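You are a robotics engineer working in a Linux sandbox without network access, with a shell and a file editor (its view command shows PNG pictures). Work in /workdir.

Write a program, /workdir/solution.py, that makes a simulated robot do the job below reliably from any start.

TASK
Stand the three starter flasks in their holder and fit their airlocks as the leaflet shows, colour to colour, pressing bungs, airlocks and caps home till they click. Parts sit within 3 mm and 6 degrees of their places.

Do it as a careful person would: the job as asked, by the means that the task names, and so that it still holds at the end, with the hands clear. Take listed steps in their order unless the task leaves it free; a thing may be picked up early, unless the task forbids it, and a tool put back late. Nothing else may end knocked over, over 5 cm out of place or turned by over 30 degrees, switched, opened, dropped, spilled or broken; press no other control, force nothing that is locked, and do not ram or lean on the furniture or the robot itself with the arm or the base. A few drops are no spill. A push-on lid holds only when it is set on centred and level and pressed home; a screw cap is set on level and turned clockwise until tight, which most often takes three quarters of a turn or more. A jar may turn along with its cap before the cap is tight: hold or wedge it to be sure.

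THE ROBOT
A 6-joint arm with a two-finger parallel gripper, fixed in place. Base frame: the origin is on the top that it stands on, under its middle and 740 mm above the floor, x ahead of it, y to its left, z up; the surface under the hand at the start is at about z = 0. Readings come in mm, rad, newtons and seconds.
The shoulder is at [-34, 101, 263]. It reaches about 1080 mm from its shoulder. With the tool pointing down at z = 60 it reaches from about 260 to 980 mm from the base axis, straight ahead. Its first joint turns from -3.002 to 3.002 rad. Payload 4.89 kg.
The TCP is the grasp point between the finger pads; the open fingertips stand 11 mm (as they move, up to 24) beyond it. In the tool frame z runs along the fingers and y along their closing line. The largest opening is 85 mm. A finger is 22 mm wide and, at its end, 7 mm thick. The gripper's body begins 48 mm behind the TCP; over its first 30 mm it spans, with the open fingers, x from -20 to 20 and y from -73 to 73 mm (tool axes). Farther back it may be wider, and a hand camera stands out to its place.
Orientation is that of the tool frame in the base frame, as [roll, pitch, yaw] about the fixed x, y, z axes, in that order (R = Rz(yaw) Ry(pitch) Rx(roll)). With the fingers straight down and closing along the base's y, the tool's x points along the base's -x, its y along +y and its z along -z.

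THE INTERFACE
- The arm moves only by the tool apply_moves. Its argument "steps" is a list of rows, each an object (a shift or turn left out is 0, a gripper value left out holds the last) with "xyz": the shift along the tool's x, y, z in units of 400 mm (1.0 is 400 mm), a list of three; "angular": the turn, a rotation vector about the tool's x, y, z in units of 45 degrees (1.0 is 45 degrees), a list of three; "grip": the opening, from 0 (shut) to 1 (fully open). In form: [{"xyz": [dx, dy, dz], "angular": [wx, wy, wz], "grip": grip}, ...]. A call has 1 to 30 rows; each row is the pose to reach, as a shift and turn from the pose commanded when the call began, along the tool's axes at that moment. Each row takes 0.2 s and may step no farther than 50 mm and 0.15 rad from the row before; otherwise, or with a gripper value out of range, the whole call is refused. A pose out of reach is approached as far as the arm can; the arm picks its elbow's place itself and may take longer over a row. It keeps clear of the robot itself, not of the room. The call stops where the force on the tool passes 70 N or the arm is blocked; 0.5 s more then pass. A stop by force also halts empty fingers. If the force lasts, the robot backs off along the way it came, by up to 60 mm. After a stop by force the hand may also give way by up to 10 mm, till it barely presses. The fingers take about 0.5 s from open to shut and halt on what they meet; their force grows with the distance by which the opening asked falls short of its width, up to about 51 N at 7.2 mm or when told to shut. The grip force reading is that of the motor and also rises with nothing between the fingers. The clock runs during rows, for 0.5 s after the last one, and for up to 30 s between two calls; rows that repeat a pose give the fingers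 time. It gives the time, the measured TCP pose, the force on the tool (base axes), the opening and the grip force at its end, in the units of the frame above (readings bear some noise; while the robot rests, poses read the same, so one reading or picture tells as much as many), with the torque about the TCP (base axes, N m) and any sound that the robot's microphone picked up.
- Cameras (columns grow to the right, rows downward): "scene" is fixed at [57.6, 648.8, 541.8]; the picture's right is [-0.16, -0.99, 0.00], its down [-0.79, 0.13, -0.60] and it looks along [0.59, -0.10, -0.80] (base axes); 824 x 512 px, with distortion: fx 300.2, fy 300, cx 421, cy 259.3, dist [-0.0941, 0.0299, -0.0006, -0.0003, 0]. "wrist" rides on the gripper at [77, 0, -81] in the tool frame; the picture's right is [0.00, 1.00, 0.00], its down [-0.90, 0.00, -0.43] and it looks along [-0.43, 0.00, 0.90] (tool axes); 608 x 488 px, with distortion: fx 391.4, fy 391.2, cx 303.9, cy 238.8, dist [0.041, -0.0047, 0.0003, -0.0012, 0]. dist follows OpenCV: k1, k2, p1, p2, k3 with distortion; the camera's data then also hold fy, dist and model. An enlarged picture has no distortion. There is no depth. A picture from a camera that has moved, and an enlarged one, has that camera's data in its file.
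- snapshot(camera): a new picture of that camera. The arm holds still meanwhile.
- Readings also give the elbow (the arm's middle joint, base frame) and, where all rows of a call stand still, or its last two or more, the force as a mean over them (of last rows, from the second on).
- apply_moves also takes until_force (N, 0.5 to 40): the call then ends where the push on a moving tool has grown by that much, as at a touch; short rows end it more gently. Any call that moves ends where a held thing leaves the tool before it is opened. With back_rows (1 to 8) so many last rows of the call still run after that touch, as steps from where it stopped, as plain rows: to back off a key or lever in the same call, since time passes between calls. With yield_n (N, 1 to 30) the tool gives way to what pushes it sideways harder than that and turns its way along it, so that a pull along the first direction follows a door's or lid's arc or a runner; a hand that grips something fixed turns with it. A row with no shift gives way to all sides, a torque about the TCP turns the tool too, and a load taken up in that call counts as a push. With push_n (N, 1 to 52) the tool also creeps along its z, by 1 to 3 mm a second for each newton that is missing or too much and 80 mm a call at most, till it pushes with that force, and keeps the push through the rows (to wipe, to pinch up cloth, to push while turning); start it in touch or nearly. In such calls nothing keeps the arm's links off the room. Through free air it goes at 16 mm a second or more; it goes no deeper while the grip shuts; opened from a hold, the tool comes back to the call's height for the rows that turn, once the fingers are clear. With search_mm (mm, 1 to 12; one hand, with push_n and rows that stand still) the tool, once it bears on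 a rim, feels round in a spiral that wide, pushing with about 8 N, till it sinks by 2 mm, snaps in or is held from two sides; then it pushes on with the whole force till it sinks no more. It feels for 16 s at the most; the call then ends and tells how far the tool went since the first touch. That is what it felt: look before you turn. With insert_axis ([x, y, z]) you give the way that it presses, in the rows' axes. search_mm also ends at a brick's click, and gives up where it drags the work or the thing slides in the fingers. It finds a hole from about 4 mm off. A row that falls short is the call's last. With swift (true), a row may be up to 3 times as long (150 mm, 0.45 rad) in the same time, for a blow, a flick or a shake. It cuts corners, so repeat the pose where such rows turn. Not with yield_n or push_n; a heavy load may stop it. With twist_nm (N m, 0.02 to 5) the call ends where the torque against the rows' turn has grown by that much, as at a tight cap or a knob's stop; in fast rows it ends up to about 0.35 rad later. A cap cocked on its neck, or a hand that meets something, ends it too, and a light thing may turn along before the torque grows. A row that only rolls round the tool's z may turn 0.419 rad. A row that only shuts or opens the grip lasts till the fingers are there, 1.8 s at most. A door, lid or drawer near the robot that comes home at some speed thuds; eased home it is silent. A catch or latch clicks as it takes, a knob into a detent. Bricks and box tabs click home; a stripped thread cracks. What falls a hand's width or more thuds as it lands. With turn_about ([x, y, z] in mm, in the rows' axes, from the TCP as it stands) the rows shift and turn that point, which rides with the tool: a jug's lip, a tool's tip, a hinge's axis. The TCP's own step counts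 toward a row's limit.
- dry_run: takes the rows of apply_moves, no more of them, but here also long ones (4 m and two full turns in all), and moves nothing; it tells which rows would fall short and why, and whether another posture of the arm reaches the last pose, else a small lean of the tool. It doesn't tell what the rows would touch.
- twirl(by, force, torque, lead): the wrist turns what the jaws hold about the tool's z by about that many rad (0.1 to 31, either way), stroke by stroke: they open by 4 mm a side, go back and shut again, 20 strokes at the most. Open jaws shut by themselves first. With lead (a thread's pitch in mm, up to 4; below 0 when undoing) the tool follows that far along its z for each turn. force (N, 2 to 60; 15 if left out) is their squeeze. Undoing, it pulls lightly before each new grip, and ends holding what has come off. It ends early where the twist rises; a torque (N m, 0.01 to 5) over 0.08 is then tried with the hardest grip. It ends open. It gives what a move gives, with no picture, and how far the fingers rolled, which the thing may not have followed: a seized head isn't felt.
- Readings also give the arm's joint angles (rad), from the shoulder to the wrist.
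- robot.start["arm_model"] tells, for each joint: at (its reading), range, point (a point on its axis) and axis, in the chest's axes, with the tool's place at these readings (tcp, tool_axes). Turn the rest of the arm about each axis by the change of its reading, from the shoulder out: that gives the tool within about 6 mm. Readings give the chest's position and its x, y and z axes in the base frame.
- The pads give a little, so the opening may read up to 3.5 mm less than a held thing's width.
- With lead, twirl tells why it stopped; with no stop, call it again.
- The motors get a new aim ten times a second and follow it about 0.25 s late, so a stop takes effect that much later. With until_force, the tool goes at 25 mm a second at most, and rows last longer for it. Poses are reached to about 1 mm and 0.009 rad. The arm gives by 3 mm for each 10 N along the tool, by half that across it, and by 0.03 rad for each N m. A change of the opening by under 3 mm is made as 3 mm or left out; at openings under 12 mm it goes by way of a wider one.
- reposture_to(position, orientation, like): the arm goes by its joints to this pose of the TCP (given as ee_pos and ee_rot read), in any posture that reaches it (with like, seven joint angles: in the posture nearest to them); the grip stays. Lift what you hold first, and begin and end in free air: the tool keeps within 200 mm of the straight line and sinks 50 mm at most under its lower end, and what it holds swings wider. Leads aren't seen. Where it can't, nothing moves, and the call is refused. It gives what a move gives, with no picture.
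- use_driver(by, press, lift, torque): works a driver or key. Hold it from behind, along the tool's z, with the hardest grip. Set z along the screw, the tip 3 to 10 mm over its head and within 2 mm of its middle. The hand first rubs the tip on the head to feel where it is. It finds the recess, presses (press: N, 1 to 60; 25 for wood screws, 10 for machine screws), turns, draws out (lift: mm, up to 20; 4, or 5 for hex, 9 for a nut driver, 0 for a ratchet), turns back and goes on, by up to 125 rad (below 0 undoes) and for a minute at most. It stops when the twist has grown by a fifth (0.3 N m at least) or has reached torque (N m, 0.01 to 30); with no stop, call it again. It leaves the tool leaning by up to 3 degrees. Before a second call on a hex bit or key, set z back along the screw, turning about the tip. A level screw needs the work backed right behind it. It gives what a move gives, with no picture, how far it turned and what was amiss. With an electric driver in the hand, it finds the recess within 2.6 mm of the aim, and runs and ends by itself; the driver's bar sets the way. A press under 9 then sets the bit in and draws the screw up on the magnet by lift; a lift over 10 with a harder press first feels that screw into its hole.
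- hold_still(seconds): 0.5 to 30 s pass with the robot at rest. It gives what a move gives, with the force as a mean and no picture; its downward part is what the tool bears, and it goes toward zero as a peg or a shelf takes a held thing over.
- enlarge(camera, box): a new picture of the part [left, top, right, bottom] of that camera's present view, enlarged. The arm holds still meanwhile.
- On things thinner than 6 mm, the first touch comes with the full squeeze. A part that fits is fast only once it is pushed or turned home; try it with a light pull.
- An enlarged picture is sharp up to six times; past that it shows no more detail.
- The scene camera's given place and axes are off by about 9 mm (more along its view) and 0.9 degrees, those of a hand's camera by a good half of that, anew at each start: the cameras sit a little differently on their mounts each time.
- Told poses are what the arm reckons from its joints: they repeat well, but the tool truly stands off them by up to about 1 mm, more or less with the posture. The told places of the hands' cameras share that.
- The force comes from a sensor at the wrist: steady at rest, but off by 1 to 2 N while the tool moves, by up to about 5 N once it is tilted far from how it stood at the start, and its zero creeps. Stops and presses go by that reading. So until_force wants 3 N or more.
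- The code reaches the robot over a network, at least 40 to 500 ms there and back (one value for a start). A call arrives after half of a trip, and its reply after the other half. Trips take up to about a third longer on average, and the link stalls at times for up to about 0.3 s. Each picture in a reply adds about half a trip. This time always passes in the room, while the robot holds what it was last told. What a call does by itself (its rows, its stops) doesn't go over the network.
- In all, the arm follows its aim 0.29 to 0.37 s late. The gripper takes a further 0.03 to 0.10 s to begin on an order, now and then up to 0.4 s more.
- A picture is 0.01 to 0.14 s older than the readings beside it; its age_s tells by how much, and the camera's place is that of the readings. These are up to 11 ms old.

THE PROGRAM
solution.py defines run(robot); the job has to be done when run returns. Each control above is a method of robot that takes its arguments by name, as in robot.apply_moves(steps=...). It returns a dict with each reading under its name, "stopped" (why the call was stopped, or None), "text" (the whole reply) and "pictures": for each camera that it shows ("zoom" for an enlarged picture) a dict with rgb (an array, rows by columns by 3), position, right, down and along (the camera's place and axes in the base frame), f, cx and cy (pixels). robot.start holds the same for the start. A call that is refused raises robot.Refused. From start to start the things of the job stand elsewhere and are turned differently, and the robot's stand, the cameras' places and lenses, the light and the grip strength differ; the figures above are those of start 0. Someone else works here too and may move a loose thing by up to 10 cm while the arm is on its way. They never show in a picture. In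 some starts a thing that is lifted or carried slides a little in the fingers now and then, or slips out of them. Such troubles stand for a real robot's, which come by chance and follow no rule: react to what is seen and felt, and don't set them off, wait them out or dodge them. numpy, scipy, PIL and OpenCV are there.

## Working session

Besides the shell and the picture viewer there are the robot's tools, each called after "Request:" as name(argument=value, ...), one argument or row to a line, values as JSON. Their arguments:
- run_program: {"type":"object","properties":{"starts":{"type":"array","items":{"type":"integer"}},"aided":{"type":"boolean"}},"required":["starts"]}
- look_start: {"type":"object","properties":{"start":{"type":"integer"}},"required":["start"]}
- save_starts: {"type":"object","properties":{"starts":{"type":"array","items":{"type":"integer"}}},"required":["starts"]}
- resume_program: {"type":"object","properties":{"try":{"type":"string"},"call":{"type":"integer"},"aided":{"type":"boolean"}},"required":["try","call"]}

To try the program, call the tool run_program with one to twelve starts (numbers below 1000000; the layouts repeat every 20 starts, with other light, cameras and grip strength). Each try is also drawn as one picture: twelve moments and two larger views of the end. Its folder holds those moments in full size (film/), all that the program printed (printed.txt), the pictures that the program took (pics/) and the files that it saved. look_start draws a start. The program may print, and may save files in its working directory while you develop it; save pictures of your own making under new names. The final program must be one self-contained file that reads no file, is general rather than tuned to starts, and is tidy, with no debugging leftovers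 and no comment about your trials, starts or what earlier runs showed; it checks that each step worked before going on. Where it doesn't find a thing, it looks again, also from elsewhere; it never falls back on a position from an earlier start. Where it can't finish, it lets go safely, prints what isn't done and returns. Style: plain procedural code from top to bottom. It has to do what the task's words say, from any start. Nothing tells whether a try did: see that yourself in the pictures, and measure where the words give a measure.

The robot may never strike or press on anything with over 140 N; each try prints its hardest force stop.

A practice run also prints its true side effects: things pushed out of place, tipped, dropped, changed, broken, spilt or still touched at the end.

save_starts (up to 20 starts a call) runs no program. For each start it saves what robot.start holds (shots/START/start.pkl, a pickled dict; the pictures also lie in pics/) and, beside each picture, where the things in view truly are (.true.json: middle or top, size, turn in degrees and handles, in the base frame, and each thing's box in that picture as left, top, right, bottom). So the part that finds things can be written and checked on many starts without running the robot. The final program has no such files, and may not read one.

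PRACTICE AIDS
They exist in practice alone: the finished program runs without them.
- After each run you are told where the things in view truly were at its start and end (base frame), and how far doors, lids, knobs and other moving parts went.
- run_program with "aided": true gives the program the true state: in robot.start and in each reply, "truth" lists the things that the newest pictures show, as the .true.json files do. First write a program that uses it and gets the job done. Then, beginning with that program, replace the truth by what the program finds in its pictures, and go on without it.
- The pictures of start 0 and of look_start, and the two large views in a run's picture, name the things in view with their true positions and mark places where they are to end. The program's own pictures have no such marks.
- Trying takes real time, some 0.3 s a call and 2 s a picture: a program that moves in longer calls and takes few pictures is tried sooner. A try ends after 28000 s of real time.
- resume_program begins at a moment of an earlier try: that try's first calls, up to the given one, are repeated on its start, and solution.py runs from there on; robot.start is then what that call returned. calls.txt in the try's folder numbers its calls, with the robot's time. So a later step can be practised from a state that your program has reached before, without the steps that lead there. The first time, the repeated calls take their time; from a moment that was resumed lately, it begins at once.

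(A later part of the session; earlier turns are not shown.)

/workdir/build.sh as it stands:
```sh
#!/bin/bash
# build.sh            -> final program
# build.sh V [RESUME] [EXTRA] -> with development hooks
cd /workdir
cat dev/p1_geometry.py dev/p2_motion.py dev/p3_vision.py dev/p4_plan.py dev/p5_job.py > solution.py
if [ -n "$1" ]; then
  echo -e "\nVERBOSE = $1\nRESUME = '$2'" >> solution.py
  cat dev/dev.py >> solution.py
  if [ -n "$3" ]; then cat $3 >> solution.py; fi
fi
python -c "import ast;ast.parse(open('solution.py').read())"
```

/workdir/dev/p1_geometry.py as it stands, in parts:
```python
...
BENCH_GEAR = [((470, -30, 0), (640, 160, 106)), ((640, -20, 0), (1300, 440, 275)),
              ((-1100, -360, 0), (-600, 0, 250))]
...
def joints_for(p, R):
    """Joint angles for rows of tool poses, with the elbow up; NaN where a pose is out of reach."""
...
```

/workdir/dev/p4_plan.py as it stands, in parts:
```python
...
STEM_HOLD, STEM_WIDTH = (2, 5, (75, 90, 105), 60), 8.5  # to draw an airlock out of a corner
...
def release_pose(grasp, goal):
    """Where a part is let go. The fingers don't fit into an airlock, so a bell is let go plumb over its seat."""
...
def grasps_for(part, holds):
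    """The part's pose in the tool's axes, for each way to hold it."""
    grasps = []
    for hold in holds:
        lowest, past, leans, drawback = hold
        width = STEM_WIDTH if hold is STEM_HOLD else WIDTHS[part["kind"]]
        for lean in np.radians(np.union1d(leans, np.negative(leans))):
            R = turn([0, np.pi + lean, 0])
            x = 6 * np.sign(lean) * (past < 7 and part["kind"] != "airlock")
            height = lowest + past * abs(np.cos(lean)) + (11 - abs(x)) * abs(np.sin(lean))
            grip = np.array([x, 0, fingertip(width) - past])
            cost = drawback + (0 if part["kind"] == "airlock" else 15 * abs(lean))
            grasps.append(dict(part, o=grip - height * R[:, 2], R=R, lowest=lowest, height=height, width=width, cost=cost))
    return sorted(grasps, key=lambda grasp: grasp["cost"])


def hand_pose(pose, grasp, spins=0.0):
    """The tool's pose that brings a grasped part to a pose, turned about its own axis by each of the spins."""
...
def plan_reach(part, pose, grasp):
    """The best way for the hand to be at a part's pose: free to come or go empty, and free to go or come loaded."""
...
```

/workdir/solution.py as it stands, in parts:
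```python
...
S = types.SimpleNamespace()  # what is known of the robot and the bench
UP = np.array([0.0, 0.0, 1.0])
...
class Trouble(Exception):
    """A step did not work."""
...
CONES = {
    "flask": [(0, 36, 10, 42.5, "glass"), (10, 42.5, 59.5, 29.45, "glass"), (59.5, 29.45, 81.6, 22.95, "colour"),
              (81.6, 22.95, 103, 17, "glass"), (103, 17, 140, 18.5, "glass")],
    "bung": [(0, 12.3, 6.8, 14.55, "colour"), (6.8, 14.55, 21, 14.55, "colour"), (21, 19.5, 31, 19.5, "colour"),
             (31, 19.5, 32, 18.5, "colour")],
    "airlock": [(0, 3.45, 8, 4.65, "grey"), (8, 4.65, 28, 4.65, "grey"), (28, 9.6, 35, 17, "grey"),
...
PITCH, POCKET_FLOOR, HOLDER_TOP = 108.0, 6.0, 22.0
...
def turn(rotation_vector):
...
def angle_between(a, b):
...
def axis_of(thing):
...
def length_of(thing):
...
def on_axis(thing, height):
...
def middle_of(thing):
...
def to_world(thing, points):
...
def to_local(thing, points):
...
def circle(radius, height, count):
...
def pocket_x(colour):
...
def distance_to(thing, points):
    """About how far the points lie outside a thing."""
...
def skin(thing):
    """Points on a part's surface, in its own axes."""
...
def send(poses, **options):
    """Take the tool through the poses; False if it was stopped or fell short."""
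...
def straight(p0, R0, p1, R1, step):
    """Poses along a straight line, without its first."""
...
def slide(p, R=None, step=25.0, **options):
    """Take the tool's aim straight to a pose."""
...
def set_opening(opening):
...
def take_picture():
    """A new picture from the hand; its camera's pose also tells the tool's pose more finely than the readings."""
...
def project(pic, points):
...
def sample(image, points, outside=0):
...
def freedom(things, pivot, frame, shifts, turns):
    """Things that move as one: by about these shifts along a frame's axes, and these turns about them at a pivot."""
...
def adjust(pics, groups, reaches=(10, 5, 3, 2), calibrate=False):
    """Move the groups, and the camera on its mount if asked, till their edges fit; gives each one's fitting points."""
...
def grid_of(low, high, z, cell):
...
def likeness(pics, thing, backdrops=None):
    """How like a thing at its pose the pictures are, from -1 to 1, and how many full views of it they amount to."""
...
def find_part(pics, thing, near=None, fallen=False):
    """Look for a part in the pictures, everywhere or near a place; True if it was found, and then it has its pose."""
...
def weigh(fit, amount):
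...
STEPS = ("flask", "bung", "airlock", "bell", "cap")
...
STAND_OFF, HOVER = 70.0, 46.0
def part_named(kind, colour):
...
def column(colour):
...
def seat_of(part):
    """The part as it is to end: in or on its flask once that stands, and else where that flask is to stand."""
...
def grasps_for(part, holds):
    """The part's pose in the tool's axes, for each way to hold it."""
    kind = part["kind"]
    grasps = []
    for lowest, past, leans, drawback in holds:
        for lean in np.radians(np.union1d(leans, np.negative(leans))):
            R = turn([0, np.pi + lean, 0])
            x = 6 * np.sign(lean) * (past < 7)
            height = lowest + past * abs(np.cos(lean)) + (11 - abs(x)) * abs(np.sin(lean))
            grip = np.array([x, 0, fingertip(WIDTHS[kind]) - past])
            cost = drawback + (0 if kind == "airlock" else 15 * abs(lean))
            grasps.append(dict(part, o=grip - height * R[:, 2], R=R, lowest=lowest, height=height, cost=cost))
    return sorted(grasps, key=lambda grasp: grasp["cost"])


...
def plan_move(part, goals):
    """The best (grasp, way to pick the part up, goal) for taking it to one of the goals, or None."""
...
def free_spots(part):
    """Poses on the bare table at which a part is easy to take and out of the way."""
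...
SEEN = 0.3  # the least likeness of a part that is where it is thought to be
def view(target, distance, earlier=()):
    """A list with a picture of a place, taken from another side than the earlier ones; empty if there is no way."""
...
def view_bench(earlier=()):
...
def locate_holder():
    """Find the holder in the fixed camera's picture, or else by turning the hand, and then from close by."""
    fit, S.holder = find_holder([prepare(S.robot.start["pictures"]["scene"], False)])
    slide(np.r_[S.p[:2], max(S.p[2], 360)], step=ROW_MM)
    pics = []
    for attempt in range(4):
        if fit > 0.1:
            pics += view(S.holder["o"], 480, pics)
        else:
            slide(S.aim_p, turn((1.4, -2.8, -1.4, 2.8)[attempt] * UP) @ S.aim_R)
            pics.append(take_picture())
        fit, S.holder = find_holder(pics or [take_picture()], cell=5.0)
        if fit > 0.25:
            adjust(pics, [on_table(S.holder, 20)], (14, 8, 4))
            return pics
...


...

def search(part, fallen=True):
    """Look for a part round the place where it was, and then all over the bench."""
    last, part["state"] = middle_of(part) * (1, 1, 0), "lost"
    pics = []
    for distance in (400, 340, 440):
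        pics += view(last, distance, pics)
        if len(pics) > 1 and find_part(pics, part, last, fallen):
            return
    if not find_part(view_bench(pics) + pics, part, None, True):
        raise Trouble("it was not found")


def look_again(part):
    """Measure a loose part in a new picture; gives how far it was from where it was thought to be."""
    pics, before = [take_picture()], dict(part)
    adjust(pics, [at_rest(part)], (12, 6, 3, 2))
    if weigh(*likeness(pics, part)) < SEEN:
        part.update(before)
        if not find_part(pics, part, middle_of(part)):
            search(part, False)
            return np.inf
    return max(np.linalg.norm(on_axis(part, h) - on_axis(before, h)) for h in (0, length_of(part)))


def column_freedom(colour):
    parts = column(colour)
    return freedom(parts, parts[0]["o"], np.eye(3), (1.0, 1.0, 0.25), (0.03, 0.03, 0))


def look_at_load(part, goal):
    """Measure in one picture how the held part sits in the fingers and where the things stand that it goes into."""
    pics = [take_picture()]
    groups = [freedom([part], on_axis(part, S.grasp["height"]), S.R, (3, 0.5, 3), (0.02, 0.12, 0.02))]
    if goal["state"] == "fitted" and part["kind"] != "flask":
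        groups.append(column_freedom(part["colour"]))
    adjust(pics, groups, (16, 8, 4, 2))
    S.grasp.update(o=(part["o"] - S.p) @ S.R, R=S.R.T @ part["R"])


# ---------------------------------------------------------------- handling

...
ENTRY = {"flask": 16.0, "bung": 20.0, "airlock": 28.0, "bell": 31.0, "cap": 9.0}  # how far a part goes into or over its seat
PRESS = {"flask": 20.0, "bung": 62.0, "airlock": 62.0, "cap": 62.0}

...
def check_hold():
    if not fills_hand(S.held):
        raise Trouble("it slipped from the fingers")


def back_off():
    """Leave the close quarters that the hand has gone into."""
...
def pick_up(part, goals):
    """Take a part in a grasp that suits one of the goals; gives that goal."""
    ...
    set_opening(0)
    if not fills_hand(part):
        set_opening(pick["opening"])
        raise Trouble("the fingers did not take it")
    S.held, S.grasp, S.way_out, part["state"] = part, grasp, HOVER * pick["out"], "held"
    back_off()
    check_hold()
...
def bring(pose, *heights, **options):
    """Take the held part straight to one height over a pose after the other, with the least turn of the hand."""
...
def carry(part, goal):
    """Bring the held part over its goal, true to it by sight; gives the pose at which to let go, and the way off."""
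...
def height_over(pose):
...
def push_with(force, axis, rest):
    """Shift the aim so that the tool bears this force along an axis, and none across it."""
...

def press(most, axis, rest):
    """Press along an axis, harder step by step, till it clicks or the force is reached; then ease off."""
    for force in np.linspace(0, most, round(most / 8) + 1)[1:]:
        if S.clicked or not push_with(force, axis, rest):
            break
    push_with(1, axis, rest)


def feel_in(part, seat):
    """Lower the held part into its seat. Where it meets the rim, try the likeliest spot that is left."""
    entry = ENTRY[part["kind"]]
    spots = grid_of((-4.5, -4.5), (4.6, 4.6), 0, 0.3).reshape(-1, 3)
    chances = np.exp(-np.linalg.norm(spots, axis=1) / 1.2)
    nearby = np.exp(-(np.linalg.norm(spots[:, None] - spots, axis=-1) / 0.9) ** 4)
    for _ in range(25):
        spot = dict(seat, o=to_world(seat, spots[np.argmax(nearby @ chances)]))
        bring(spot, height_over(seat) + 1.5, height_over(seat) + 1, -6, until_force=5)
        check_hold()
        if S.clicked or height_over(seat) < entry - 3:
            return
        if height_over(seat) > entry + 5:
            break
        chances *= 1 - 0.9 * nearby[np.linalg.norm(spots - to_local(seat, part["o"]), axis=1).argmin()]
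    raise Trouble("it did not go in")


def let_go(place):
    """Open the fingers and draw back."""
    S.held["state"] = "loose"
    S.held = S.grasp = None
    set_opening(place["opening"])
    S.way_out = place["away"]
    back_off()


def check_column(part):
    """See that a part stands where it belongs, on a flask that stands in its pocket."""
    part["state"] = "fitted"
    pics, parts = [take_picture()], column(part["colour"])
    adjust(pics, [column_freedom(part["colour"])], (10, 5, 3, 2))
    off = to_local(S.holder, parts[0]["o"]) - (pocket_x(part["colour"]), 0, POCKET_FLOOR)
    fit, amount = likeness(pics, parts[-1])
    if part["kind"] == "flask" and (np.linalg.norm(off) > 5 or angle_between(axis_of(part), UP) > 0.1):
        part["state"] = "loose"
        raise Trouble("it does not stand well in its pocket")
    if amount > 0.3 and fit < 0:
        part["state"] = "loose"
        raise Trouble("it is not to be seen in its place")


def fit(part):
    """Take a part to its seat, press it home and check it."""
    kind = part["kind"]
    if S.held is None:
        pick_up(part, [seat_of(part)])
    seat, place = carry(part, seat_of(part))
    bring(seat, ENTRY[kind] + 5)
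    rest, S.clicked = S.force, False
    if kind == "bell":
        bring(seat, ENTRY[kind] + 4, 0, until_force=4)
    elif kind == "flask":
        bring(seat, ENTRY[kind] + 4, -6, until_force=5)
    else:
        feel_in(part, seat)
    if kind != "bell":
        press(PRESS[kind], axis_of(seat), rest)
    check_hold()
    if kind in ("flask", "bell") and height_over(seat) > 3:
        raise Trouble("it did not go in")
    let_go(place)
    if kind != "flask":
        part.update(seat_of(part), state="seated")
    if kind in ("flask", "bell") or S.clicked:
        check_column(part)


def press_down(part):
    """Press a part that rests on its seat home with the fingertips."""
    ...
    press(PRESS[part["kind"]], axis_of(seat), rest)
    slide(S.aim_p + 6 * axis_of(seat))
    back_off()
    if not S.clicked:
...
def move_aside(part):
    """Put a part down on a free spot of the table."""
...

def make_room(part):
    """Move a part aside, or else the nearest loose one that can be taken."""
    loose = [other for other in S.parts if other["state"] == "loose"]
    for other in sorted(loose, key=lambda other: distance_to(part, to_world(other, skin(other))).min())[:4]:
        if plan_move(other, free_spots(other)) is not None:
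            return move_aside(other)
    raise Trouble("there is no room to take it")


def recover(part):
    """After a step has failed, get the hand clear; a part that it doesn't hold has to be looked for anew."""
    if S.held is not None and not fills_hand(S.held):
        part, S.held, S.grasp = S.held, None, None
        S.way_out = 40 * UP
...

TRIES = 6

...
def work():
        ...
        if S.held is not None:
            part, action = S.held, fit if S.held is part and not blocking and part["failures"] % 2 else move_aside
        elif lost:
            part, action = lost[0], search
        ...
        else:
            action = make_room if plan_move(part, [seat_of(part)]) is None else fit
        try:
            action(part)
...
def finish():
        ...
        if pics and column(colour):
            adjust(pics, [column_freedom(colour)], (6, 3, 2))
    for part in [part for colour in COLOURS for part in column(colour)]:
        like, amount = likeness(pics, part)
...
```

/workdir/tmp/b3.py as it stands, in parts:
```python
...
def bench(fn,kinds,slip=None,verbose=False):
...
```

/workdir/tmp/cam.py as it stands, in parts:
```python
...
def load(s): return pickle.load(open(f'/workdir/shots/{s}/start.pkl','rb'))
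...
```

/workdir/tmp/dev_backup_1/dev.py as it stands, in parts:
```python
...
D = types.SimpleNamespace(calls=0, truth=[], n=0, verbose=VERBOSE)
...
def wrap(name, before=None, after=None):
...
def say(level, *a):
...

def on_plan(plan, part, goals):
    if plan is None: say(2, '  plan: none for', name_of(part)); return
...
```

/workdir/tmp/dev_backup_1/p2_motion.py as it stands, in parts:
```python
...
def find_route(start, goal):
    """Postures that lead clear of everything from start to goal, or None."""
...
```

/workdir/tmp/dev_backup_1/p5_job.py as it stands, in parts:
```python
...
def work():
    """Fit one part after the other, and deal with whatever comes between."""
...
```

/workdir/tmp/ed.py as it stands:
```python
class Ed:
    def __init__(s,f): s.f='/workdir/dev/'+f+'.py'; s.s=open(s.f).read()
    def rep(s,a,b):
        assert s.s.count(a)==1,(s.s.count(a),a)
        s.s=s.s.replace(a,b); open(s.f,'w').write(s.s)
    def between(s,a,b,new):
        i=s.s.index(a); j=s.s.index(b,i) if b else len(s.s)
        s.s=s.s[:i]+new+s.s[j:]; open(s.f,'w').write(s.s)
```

```bash
cd /workdir && python - <<'E'
exec(open('tmp/ed.py').read())
e=Ed('p4_plan')
e.rep('''(past < 7 and part["kind"] != "airlock")''','(past < 7)')
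e=Ed('p5_job')
e.between('def search(part','def look_again','''def search(part, fallen=True):
    """Look for a part round the place where it was, on its seat if it was over that, and then all over the bench."""
    last, part["state"] = middle_of(part), "lost"
    pics = []
    for distance in (400, 340, 440):
        pics += view(last * (1, 1, 0), distance, pics)
        if len(pics) > 1 and find_part(pics, part, last, fallen):
            return
    if np.linalg.norm(to_local(seat_of(part), last)[:2]) < 50 and find_on_seat(part):
        return
    if not find_part(view_bench(pics) + pics, part, None, True):
        raise Trouble("it was not found")


def shows_bell(pics, seat):
    """Whether the bright top of a bell shows inside an airlock."""
    light = [[sample(pic["light"], project(pic, to_world(seat, circle(r, length_of(seat), 24)))[None]) for pic in pics]
             for r in (5, 15)]
    return np.median(light[0]) > 1.15 * np.median(light[1])


def find_on_seat(part):
    """See whether a part has dropped onto its own seat."""
    if part["kind"] == "flask" or part_named(STEPS[STEPS.index(part["kind"]) - 1], part["colour"])["state"] != "fitted":
        return False
    seat = seat_of(part)
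    pics = view(on_axis(seat, length_of(seat)), 240)
    if part["kind"] == "bell":
        part.update(seat, state="fitted" if pics and shows_bell(pics, seat) else "lost")
    elif pics:
        pics += view(middle_of(seat), 240, pics)
        part.update(seat, o=on_axis(seat, ENTRY[part["kind"]] / 2), state="seated")
        adjust(pics, [freedom([part], part["o"], seat["R"], (1, 1, 6), (0.05, 0.05, 0))], (16, 8, 4, 2))
        if weigh(*likeness(pics, part)) < SEEN:
            part["state"] = "lost"
    return part["state"] != "lost"


''')
e.between('def column_freedom','# ---------------------------------------------------------------- handling','''def measure_column(pics, colour, lean=0.003):
    parts = column(colour)
    adjust(pics, [freedom(parts, parts[0]["o"], np.eye(3), (0.7, 0.7, 0.2), (lean, lean, 0))], (8, 4, 2, 2))


def look_at_load(part, goal):
    """Measure in one picture how the held part sits in the fingers and where the things stand that it goes into.

    That it has slid down or swung between the fingers is believed only where this fits the picture clearly better."""
    pics, start, grip = [take_picture()], dict(part), on_axis(part, S.grasp["height"])
    swung = 0.95 if S.grasp["tries"] > 1 else 0.77
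    fits = []
    for drop, swing, belief in ((0, 0, 1), (5, 0, 0.92), (10, 0, 0.92), (2, 0.14, swung), (2, -0.14, swung)):
        pivot, twist, shift = grip - drop * UP, turn(swing * S.R[:, 1]), 3 if drop else 1.5
        part.update(o=pivot + twist @ (start["o"] - grip), R=twist @ start["R"])
        group = freedom([part], pivot, S.R, (shift, 0.5, shift), (0.005, 0.06 if swing else 0.005, 0.005))
        fits.append((belief * (adjust(pics, [group], (12, 6, 3, 2))[0] + 20), dict(part)))
    part.update(max(fits, key=lambda fit: fit[0])[1])
    S.grasp.update(o=(part["o"] - S.p) @ S.R, R=S.R.T @ part["R"])
    if goal["state"] == "fitted" and part["kind"] != "flask":
        measure_column(pics, part["colour"])


''')
e.between('PRESS = {','def back_off','''PLAY = {"bung": 2.0, "airlock": 1.1, "cap": 0.9}  # how far off its seat a part still finds its way
PRESS = {"flask": 20.0, "bung": 62.0, "airlock": 62.0, "cap": 62.0}


def fills_hand(grasp):
    return max(grasp["width"] - 12, 4) < S.width < grasp["width"] + 5


def check_hold():
    if not fills_hand(S.grasp):
        raise Trouble("it slipped from the fingers")


''')
e.rep('''    if not fills_hand(part):
        set_opening(pick["opening"])
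        raise Trouble("the fingers did not take it")
    S.held, S.grasp, S.way_out, part["state"] = part, grasp, HOVER * pick["out"], "held"
''','''    if not fills_hand(grasp):
        set_opening(pick["opening"])
        raise Trouble("the fingers did not take it")
    S.grasp = dict(grasp, o=grasp["o"] + (p - S.p) @ S.R * (1, 0, 1), tries=0)
    S.held, S.way_out, part["state"] = part, HOVER * pick["out"], "held"
''')
e.rep('''    for attempt in range(4):
        pose = release_pose''','''    S.grasp["tries"] += 1
    for _ in range(4):
        pose = release_pose''')
e.between('def press(most','def let_go','''def press(most, axis, rest):
    """Press along an axis, harder step by step, till it clicks or the force is reached."""
    for force in np.linspace(0, most, round(most / 8) + 1)[1:]:
        if S.clicked or not push_with(force, axis, rest):
            break


def feel_in(part, seat):
    """Lower the held part into its seat. Where it meets the rim, try the likeliest spot that is left."""
    entry, play = ENTRY[part["kind"]], PLAY[part["kind"]]
    grid = grid_of((-8, -4), (8.1, 4.1), 0, 1 / 3).reshape(-1, 3)
    chances = np.exp(-np.linalg.norm(grid / (1.5, 0.8, 1), axis=1))  # the fingers hold it truest along their closing line
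    nearby = np.exp(-(np.linalg.norm(grid[:, None] - grid, axis=-1) / play) ** 4)
    spots = seat["o"] + grid[:, :2] @ [np.cross(S.R[:, 1], axis_of(seat)), S.R[:, 1]]
    for _ in range(22):
        spot = dict(seat, o=spots[np.argmax(nearby @ chances)])
        bring(spot, height_over(seat) + 1.5, height_over(seat) + 1, -6, until_force=5)
        check_hold()
        if S.clicked or height_over(seat) < entry - 4:
            return
        if height_over(seat) > entry + 6:
            break
        chances *= 1 - 0.9 * nearby[np.linalg.norm(spots - part["o"], axis=1).argmin()]
    raise Trouble("it did not go in")


def settle(seat):
    """A flask has sixteen flats and sinks deepest at one turn for each: set it down at several turns to find that."""
    axis, pivot, p, R = axis_of(seat), S.held["o"], S.aim_p, S.aim_R

    def height_at(spin):
        twist = turn(spin * axis)
        turned, lifted = pivot + twist @ (p - pivot), S.aim_p + 20 * axis
        send([(lifted, S.aim_R)] * 2 + straight(lifted, S.aim_R, turned + 20 * axis, twist @ R, 20)
             + [(turned + height * axis, twist @ R) for height in (20, 12, 6, 0, 0)])
        check_hold()
        return height_over(seat)

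    spins = np.array([-3, -1, 1, 3]) * np.pi / 64
    heights = np.array([height_at(spin) for spin in spins])
    height_at(np.angle(-heights @ np.exp(16j * spins)) / 16)


''')
e.between('def check_column','def press_down','''def check_column(part):
    """See that a part stands where it belongs, on a flask that stands in its pocket."""
    kind, part["state"] = part["kind"], "fitted"
    pics = [take_picture()]
    measure_column(pics, part["colour"], 0.03 if kind in ("flask", "bung") else 0.003)
    if kind == "flask":
        floor = POCKET_FLOOR + CONES["flask"][0][1] * angle_between(axis_of(part), UP)  # a leaning one stands on its edge
        off = to_local(S.holder, part["o"]) - (pocket_x(part["colour"]), 0, floor)
        if np.linalg.norm(off) > 6 or angle_between(axis_of(part), UP) > 0.13:
            part["state"] = "loose"
            raise Trouble("it does not stand well in its pocket")
        part["o"][2] = floor
    like, amount = likeness(pics, part)
    if not shows_bell(pics, part) if kind == "bell" else amount > 0.3 and like < 0:
        part["state"] = "loose"
        raise Trouble("it is not to be seen in its place")


def fit(part):
    """Take a part to its seat, press it home and check it."""
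    kind = part["kind"]
    if S.held is None:
        pick_up(part, [seat_of(part)])
    seat, place = carry(part, seat_of(part))
    bring(seat, ENTRY[kind] + 5)
    rest, S.clicked = S.force, False
    if kind == "bell":
        if bring(seat, ENTRY[kind] + 4, 1, until_force=4):
            bring(seat, 0, until_force=4)
    elif kind == "flask":
        bring(seat, ENTRY[kind] + 4, -6, until_force=5)
        press(PRESS[kind], axis_of(seat), rest)
        settle(seat)
    else:
        feel_in(part, seat)
        press(PRESS[kind], axis_of(seat), rest)
    if kind != "bell":
        push_with(1, axis_of(seat), rest)
    check_hold()
    if kind in ("flask", "bell") and height_over(seat) > 4:
        raise Trouble("it did not go in")
    let_go(place)
    if kind != "flask":
        part.update(seat_of(part), state="seated")
    if kind in ("flask", "bell") or S.clicked:
        check_column(part)


''')
e.rep('''    slide(S.aim_p + 6 * axis_of(seat))
''','''    slide(S.p + 6 * axis_of(seat))
''')
e.between('def make_room','def recover','''def make_room(part):
    """Move a part aside if that is easy, and else the nearest loose one that can be taken."""
    part["failures"] += 1
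    gaps = [(distance_to(part, to_world(other, skin(other))).min(), other) for other in S.parts
            if other["state"] == "loose" and other is not part]
    neighbours = [(other, np.inf) for gap, other in sorted(gaps, key=lambda pair: pair[0]) if gap < 70]
    for other, most in [(part, 140)] + neighbours + [(part, np.inf)]:
        if plan_move(other, free_spots(other), most) is not None:
            return move_aside(other)
    raise Trouble("there is no room to take it")


''')
e.rep('not fills_hand(S.held):','not fills_hand(S.grasp):')
e.rep('TRIES = 6','TRIES = 8')
e.rep('''            part, action = S.held, fit if S.held is part and not blocking and part["failures"] % 2 else move_aside
''','''            again = S.held is part and not blocking and S.grasp["tries"] < 2 and S.grasp["width"] != STEM_WIDTH
            part, action = S.held, fit if again else move_aside
''')
e.rep('''            action = make_room if plan_move(part, [seat_of(part)]) is None else fit
''','''            action = make_room if part["failures"] % 4 == 3 or plan_move(part, [seat_of(part)], 200) is None else fit
''')
e.rep('''            adjust(pics, [column_freedom(colour)], (6, 3, 2))
''','''            measure_column(pics, colour)
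''')
E
sed -i "s/def on_plan(plan, part, goals):/def on_plan(plan, part, goals, *a):/" dev/dev.py
cat >> dev/dev.py <<'E'

def on_settle(out, seat):
    say(1, '  settled', D.calls, 'height', round(height_over(seat), 2))
wrap('settle', after=on_settle)
E
./build.sh 0 && python -m pyflakes solution.py 2>&1 | head
```

```text
python3.13: No module named pyflakes
```

```bash
cd /workdir && grep -A24 -E '== fit (red cap|red bung|red airlock)' runs/039_start25/full.txt | grep -vE 'plan|look' | cut -c1-200 | sed -e 's/T \[[^]]*\]//' | head -75
```

```text
== fit red bung red call 104 t 170.7 cpu 32
    105 t173.1 n5  p [ 28.4 681.4 114. ] off [-0.4  0.5 -0.5] F [-0.5  0.2 -0.2]  w 56.0  
    107 t174.6 n2  p [ 29.1 680.6  79.2] off [-0.2 -0.  -0.5] F [-1.  -0.6 -0.7]  w 56.0  
    108 t176.7 n2 {'until_force': 8} p [ 29.2 681.1  45. ] off [ 0.   0.2 -0. ] F [-0.5 -0.1 -0.4]  w 56.0  
    109 t177.9 n1  p [ 29.  681.4  45.6] off [-0.2  0.5  0.6] F [-0.4 -0.2  2.1]  w 29.5  
    110 t179.3 n3  p [ 29.  680.6  90.4] off [-0.2 -0.3 -0.6] F [ 0.   0.1 -0.9]  w 29.5 h [ 29.1 680.9  45.9]  
    111 t181.9 n9  p [140.5 430.8 216. ] off [-1.5 -0.1 -0.6] F [-0.6  0.9 -0.9]  w 29.5 h [140.6 431.  171.5]  
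  load 112: shift [ 0.8 -0.   0.2] turn [0.2 0.9 0.2] [red bung est [139.7 431.1 187.6] tilt 0.7 err [-0.3  0.1  0.6] true tilt 0 z [171.0, 203.0]] [red flask est [142.7 431.9  76.1] tilt 0.4 err [-0.
    113 t183.4 n2  p [143.1 430.6 196.1] off [-1.6 -0.3 -0.1] F [-0.3  0.3 -0.7]  w 36.0 h [142.9 431.1 151.4]  
    114 t186.0 n4 {'until_force': 5} p [143.4 431.5 172.1] off [0. 0. 0.] F [-0.1 -0.1  0.8]  w 38.9 h [142.9 432.2 127.4]  stopped in row 4: the force on the tool changed by as m
    115 t187.0 n1  p [143.4 431.5 171.9] off [-0.1  0.1  2.3] F [-1.5 -0.9  7.5]  w 38.9 h [142.9 432.2 127.2]  
    116 t188.0 n1  p [143.5 431.5 171.9] off [0.3 0.2 5.2] F [-3.3 -0.6 13. ]  w 38.9 h [142.9 432.2 127.2]  
    117 t188.9 n1  p [143.3 431.5 171.7] off [0.7 0.4 8.8] F [-1.2 -3.5 22.7]  w 38.9 h [142.8 432.3 127. ]  
    118 t189.9 n1  p [143.1 431.6 170.3] off [ 0.6  1.2 10.4] F [-0.9  1.  25.2]  w 38.9 h [142.6 432.4 125.6] snap 
    119 t190.9 n1  p [142.6 430.7 170.8] off [0.3 0.2 1. ] F [1.1 1.2 2. ]  w 38.9 h [142.2 431.7 126.1]  
    120 t192.1 n1  p [142.1 429.9 169.6] off [-0.2 -0.6 -0.2] F [-0.4 -0.4 -0.3]  w 56.3  
    121 t193.8 n5  p [142.2 430.  240. ] off [ 0.2 -0.   0.2] F [-0.4 -0.1 -0.8]  w 56.3  
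  done clicked [red bung est [142.9 431.7 142.3] tilt 0.2 err [-0.1 -0.3  0.3] true tilt 0 z [126.0, 158.0]]
== fit blue airlock blue call 122 t 193.8 cpu 33
    123 t201.6 n30  p [153.2 872.6  95.2] off [ 1.5  0.2 -1.6] F [-0.5 -1.  -1.4]  w 51.1  
--
== fit red airlock red call 163 t 267.8 cpu 36
    165 t277.9 n34  p [-152.2  824.7   96.2] off [ 2.3  0.1 -1.6] F [ 0.   1.3 -0.8]  w 52.0  
    167 t279.4 n2  p [-164.7  824.7   63.9] off [ 1.9  0.3 -1.7] F [-0.3  1.1 -0.5]  w 52.0  
    168 t281.6 n2 {'until_force': 8} p [-173.5  824.4   30.2] off [ 2.6  0.3 -1.9] F [ 0.   1.  -0.7]  w 52.0  
    169 t282.9 n1  p [-173.3  824.4   30.3] off [ 2.8  0.3 -1.8] F [-0.2  0.7 -0.1]  w 34.0  
    170 t284.3 n3  p [-173.7  825.3   76.6] off [ 2.4  1.2 -1.5] F [-0.3  0.  -1.7]  w 34.0 h [-239.4  845.    63.1]  
    171 t291.4 n30  p [155.4 436.7 245. ] off [-0.2 -0.   0.2] F [ 1.3  2.9 -2.1]  w 34.0 h [142.9 431.6 176.4]  
  load 172: shift [-0.  -0.  -0.8] turn [ 0.1  0.  -0.2] [red airlock est [144.5 432.3 222.4] tilt 0.2 err [ 1.5  0.3 -0.6] true tilt 0 z [176.0, 270.0]] [red bung est [144.3 432.5 142.1] tilt 0.7 err
    173 t292.6 n1  p [156.6 437.  232.6] off [ 0.2 -0.4  0.2] F [ 1.1  2.7 -1.8]  w 34.0 h [144.3 431.9 164.3]  
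    174 t295.5 n5 {'until_force': 5} p [156.3 437.8 200. ] off [0. 0. 0.] F [0.  1.2 0.4]  w 34.0 h [143.8 432.6 131.8]  stopped in row 5: the force on the tool changed by as much
    175 t296.5 n1  p [155.8 437.4 199.9] off [0.3 0.1 1.2] F [0.2 1.4 2.5]  w 34.0 h [143.3 432.2 131.7]  
    176 t297.5 n1  p [155.5 437.1 199.6] off [1.  0.4 3.3] F [ 1.5  3.1 10. ]  w 34.0 h [142.9 432.  131.4]  
    177 t298.5 n1  p [155.5 436.9 199.3] off [1.4 0.4 5.4] F [ 2.2  4.4 20.9]  w 34.0 h [142.6 431.8 131.1]  
    178 t299.4 n1  p [155.3 437.  198.7] off [1.2 0.2 6.5] F [ 0.4  4.5 23.7]  w 34.0 h [142.6 431.9 130.5] snap 
    179 t300.4 n1  p [155.7 437.5 198.9] off [ 0.7 -0.1  1.5] F [0.8 2.  4.4]  w 34.0 h [143.2 432.3 130.7]  
    180 t302.0 n1  p [155.5 437.5 198.9] off [ 0.5 -0.1  1.5] F [ 1.2  3.  -2. ]  w 51.1  
    181 t303.9 n5  p [218.3 464.  214.9] off [ 0.9  0.2 -0.4] F [ 1.4  3.  -2.3]  w 51.1  
  done clicked [red airlock est [144.7 432.8 177.1] tilt 0.4 err [1.7 0.8 0.1] true tilt 0 z [130.0, 224.0]]
== fit bell blue call 182 t 303.9 cpu 38
    183 t307.6 n11  p [301.  833.5 126.1] off [-0.8  0.3 -0.8] F [ 0.2  0.  -0.9]  w 39.2  
--
== fit red cap red call 259 t 416.6 cpu 41
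    260 t420.5 n11  p [ 71.2 868.4  94.9] off [0.1 0.4 0.9] F [-0.1  0.  -0.3]  w 59.2  
    262 t422.0 n2  p [ 77.3 864.   60.2] off [0.4 0.3 0.9] F [-0.5 -0.1 -0.6]  w 59.2  
    263 t424.2 n2 {'until_force': 8} p [ 81.4 859.6  25.5] off [0.  0.4 0.9] F [-0.5  0.2 -0.4]  w 59.2  
    264 t426.0 n1  p [ 81.2 859.7  25.7] off [-0.2  0.5  1.1] F [-0.2  0.   2.1]  w 40.9  
    265 t427.4 n3  p [ 81.3 859.6  71.3] off [-0.1  0.4  0.7] F [-0.3  0.  -1.3]  w 40.9 h [ 80.2 860.3  45.8]  
    266 t431.2 n15  p [143.4 429.6 285.4] off [-0.1 -1.1 -1.3] F [-0.4  0.9 -0.3]  w 40.9 h [143.  430.7 259.9]  
  load 267: shift [ 0.6 -0.   0.8] turn [ 0.1 -0.2 -0. ] [red cap est [142.8 430.8 265.1] tilt 0.2 err [-1.2  0.8 -0.9] true tilt 0 z [260.0, 272.0]] [red airlock est [142.6 432.  177.2] tilt 0.2 err 
    268 t432.7 n2  p [143.2 431.4 255.9] off [-0.  -0.9 -0.9] F [-0.1  0.8  0. ]  w 40.9 h [143.  431.8 229.8]  
    269 t434.6 n4 {'until_force': 5} p [143.2 432.4 248.2] off [0. 0. 0.] F [-0.1  0.4 -1.1]  w 40.9 h [143.2 432.7 222.1]  stopped in row 4: the force on the tool changed by as 
    270 t436.1 n3 {'until_force': 5} p [142.5 431.4 248.8] off [0. 0. 0.] F [ 0.5  0.9 -0.7]  w 40.9 h [142.3 431.5 222.7]  stopped in row 3: the force on the tool changed by as m
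    271 t437.7 n3 {'until_force': 5} p [140.9 433.2 249.9] off [0. 0. 0.] F [-0.2  0.5 -0.1]  w 40.9 h [140.9 433.5 223.8]  stopped in row 3: the force on the tool changed by as 
    272 t439.3 n3 {'until_force': 5} p [142.4 432.3 248.5] off [0. 0. 0.] F [-0.8  0.2  0.2]  w 40.9 h [142.4 432.6 222.4]  stopped in row 3: the force on the tool changed by as 
    273 t441.1 n3 {'until_force': 5} p [143.4 430.5 242.7] off [0. 0. 0.] F [-0.6  1.1  1. ]  w 40.9 h [143.1 430.8 216.6]  stopped in row 3: the force on the tool changed by as 
    274 t442.1 n1  p [143.2 431.3 242.3] off [-0.2  1.   2.2] F [0.8 2.1 6.2]  w 40.9 h [142.9 431.7 216.2]  
    275 t443.0 n1  p [143.6 431.5 241.9] off [-0.   1.3  5.4] F [-0.6  1.1 15.4]  w 40.9 h [143.3 432.  215.8]  
    276 t444.0 n1  p [143.8 431.6 241.7] off [0.2 1.7 8.3] F [-1.4 -0.1 22.7]  w 40.9 h [143.5 432.  215.6]  
    277 t445.0 n1  p [143.6 431.7 241. ] off [ 0.2  2.3 10.9] F [-2.1  2.3 28.1]  w 40.9 h [143.3 432.3 214.9] snap 
    278 t445.9 n1  p [142.9 431.  241.1] off [0.1 0.3 0.3] F [1.1 2.4 0.3]  w 40.9 h [142.7 431.5 215. ]  
    279 t447.1 n1  p [142.7 430.6 240.6] off [-0.1 -0.1 -0.2] F [ 0.1  1.5 -0.9]  w 59.2  
    280 t448.9 n5  p [138.3 444.9 308.5] off [-0.8 -0.2 -0.8] F [ 0.   0.2 -1.1]  w 59.2  
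  done clicked [red cap est [142.6 432.  221.2] tilt 0.2 err [-0.4 -0.   0.2] true tilt 0 z [215.0, 227.0]]
    282 t450.9 n4  p [142.  448.9 468.7] off [-0.6  1.  -0.1] F [-0.3  0.1 -0.5]  w 59.2  
```

```bash
cd /workdir && python - <<'E'
exec(open('tmp/ed.py').read())
e=Ed('p5_job')
e.rep('''            action = make_room if part["failures"] % 4 == 3 or plan_move(part, [seat_of(part)], 200) is None else fit
''','''            plan = plan_move(part, [seat_of(part)], np.inf if part["failures"] else 200)
            action = make_room if plan is None or part["failures"] % 4 == 3 else fit
''')
E
cat > tmp/t26.py <<'E'
# planning-only walk through the job from a run's first checkpoint
exec(open('/workdir/tmp/lib.py').read())
import glob
def fake(part,goals,tag):
    plan=plan_move(part,goals)
    if plan is None: raise Trouble('no plan')
    g,pick,goal=plan; pose=release_pose(g,goal); place=plan_reach(part,pose,g)
    p,R=hand_pose(part,g,pick['spin']); S.opening=S.width=pick['opening']
    r1=find_route(joints_for(S.aim_p,S.aim_R),joints_for(p+pick['away'],R))
    S.held,S.grasp,part['state']=part,g,'held'; S.opening=0; S.width=g['width']
    p2,R2=hand_pose(pose,g,place['spin'])
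    r2=find_route(joints_for(p+HOVER*pick['out'],R),joints_for(p2+HOVER*place['out'],R2))
    S.held=S.grasp=None; S.aim_p,S.aim_R=p2+place['away'],R2; S.p,S.R=S.aim_p,S.aim_R
    part.update(goal)
    tot=g['cost']+pick['cost']+place['cost']
    out.append(f"{tag}{part['colour'][0]}{part['kind'][:2]} {tot:.0f}"+(f"({g['lowest']},{np.degrees(np.arctan2(-g['R'][0,2],-g['R'][2,2])):.0f}:{g['cost']:.0f}+{pick['cost']:.0f}+{place['cost']:.0f})" if tot>50 else '')+(' NOROUTE1' if r1 is None else '')+(' NOROUTE2' if r2 is None else ''))
def fit(part): fake(part,[seat_of(part)],'')
def move_aside(part): fake(part,free_spots(part),'ASIDE ')
def search(part,*a): part['failures']=99; raise Trouble('lost')
for run in sys.argv[1:]:
    fs=sorted(glob.glob(f'runs/{run}/log/c*.pkl'))
    if not fs: continue
    S.faces={}; vars(S).update(pickle.load(open(fs[0],'rb'))); S.keep_out=BENCH_GEAR
    for p in S.parts: p['failures']=0
    out=[]; t=time.time(); work(); print(run,f'{time.time()-t:.0f}s',', '.join(out))
E
python tmp/t26.py 031_start0 039_start2{0,1,3,4,5,6} 036_start22
```

```text
031_start0 21s ASIDE bai 60(58,-105:25+33+2), bfl 6, yfl 18, rfl 6, bbu 0, ybu 1, rbu 6, bai 13, yai 12, rai 13, bbe 0, ybe 1, rbe 0, bca 2, yca 6, rca 13
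039_start20 20s ASIDE bai 60(58,-105:25+33+2), bfl 6, yfl 18, rfl 6, bbu 0, ybu 1, rbu 6, bai 13, yai 12, rai 13, bbe 0, ybe 1, rbe 0, bca 2, yca 6, rca 13
039_start21 20s rfl 27, yfl 11, bfl 6, rbu 0, ybu 1, bbu 0, rai 13, yai 13, bai 13, rbe 0, ybe 1, bbe 0, rca 2, yca 3, bca 2
039_start23 24s ASIDE bai 28, bfl 19, yfl 7, rfl 6, bbu 0, ybu 1, rbu 0, bai 13, yai 33, rai 47, bbe 0, ybe 1, rbe 0, bca 13, yca 3, rca 13
039_start24 19s ASIDE yai 28, rfl 19, yfl 7, bfl 11, rbu 0, ybu 1, bbu 0, rai 13, yai 12, bai 176(58,-90:25+114+37), rbe 6, ybe 9, bbe 0, rca 2, yca 3, bca 6
039_start25 13s bfl 6, yfl 10, rfl 6, bbu 6, ybu 1, rbu 0, bai 13, yai 114(44,-105:20+80+14), rai 13, bbe 0, ybe 1, rbe 0, bca 2, yca 20, rca 6
039_start26 27s ASIDE rai 54(58,-90:25+29+0), bfl 6, yfl 10, rfl 6, bbu 0, ybu 1, rbu 0, bai 45, yai 13, rai 13, bbe 0, ybe 1, rbe 0, bca 2, yca 6, rca 2
```

```bash
cd /workdir && ./build.sh 0
```

```text
(no output)
```

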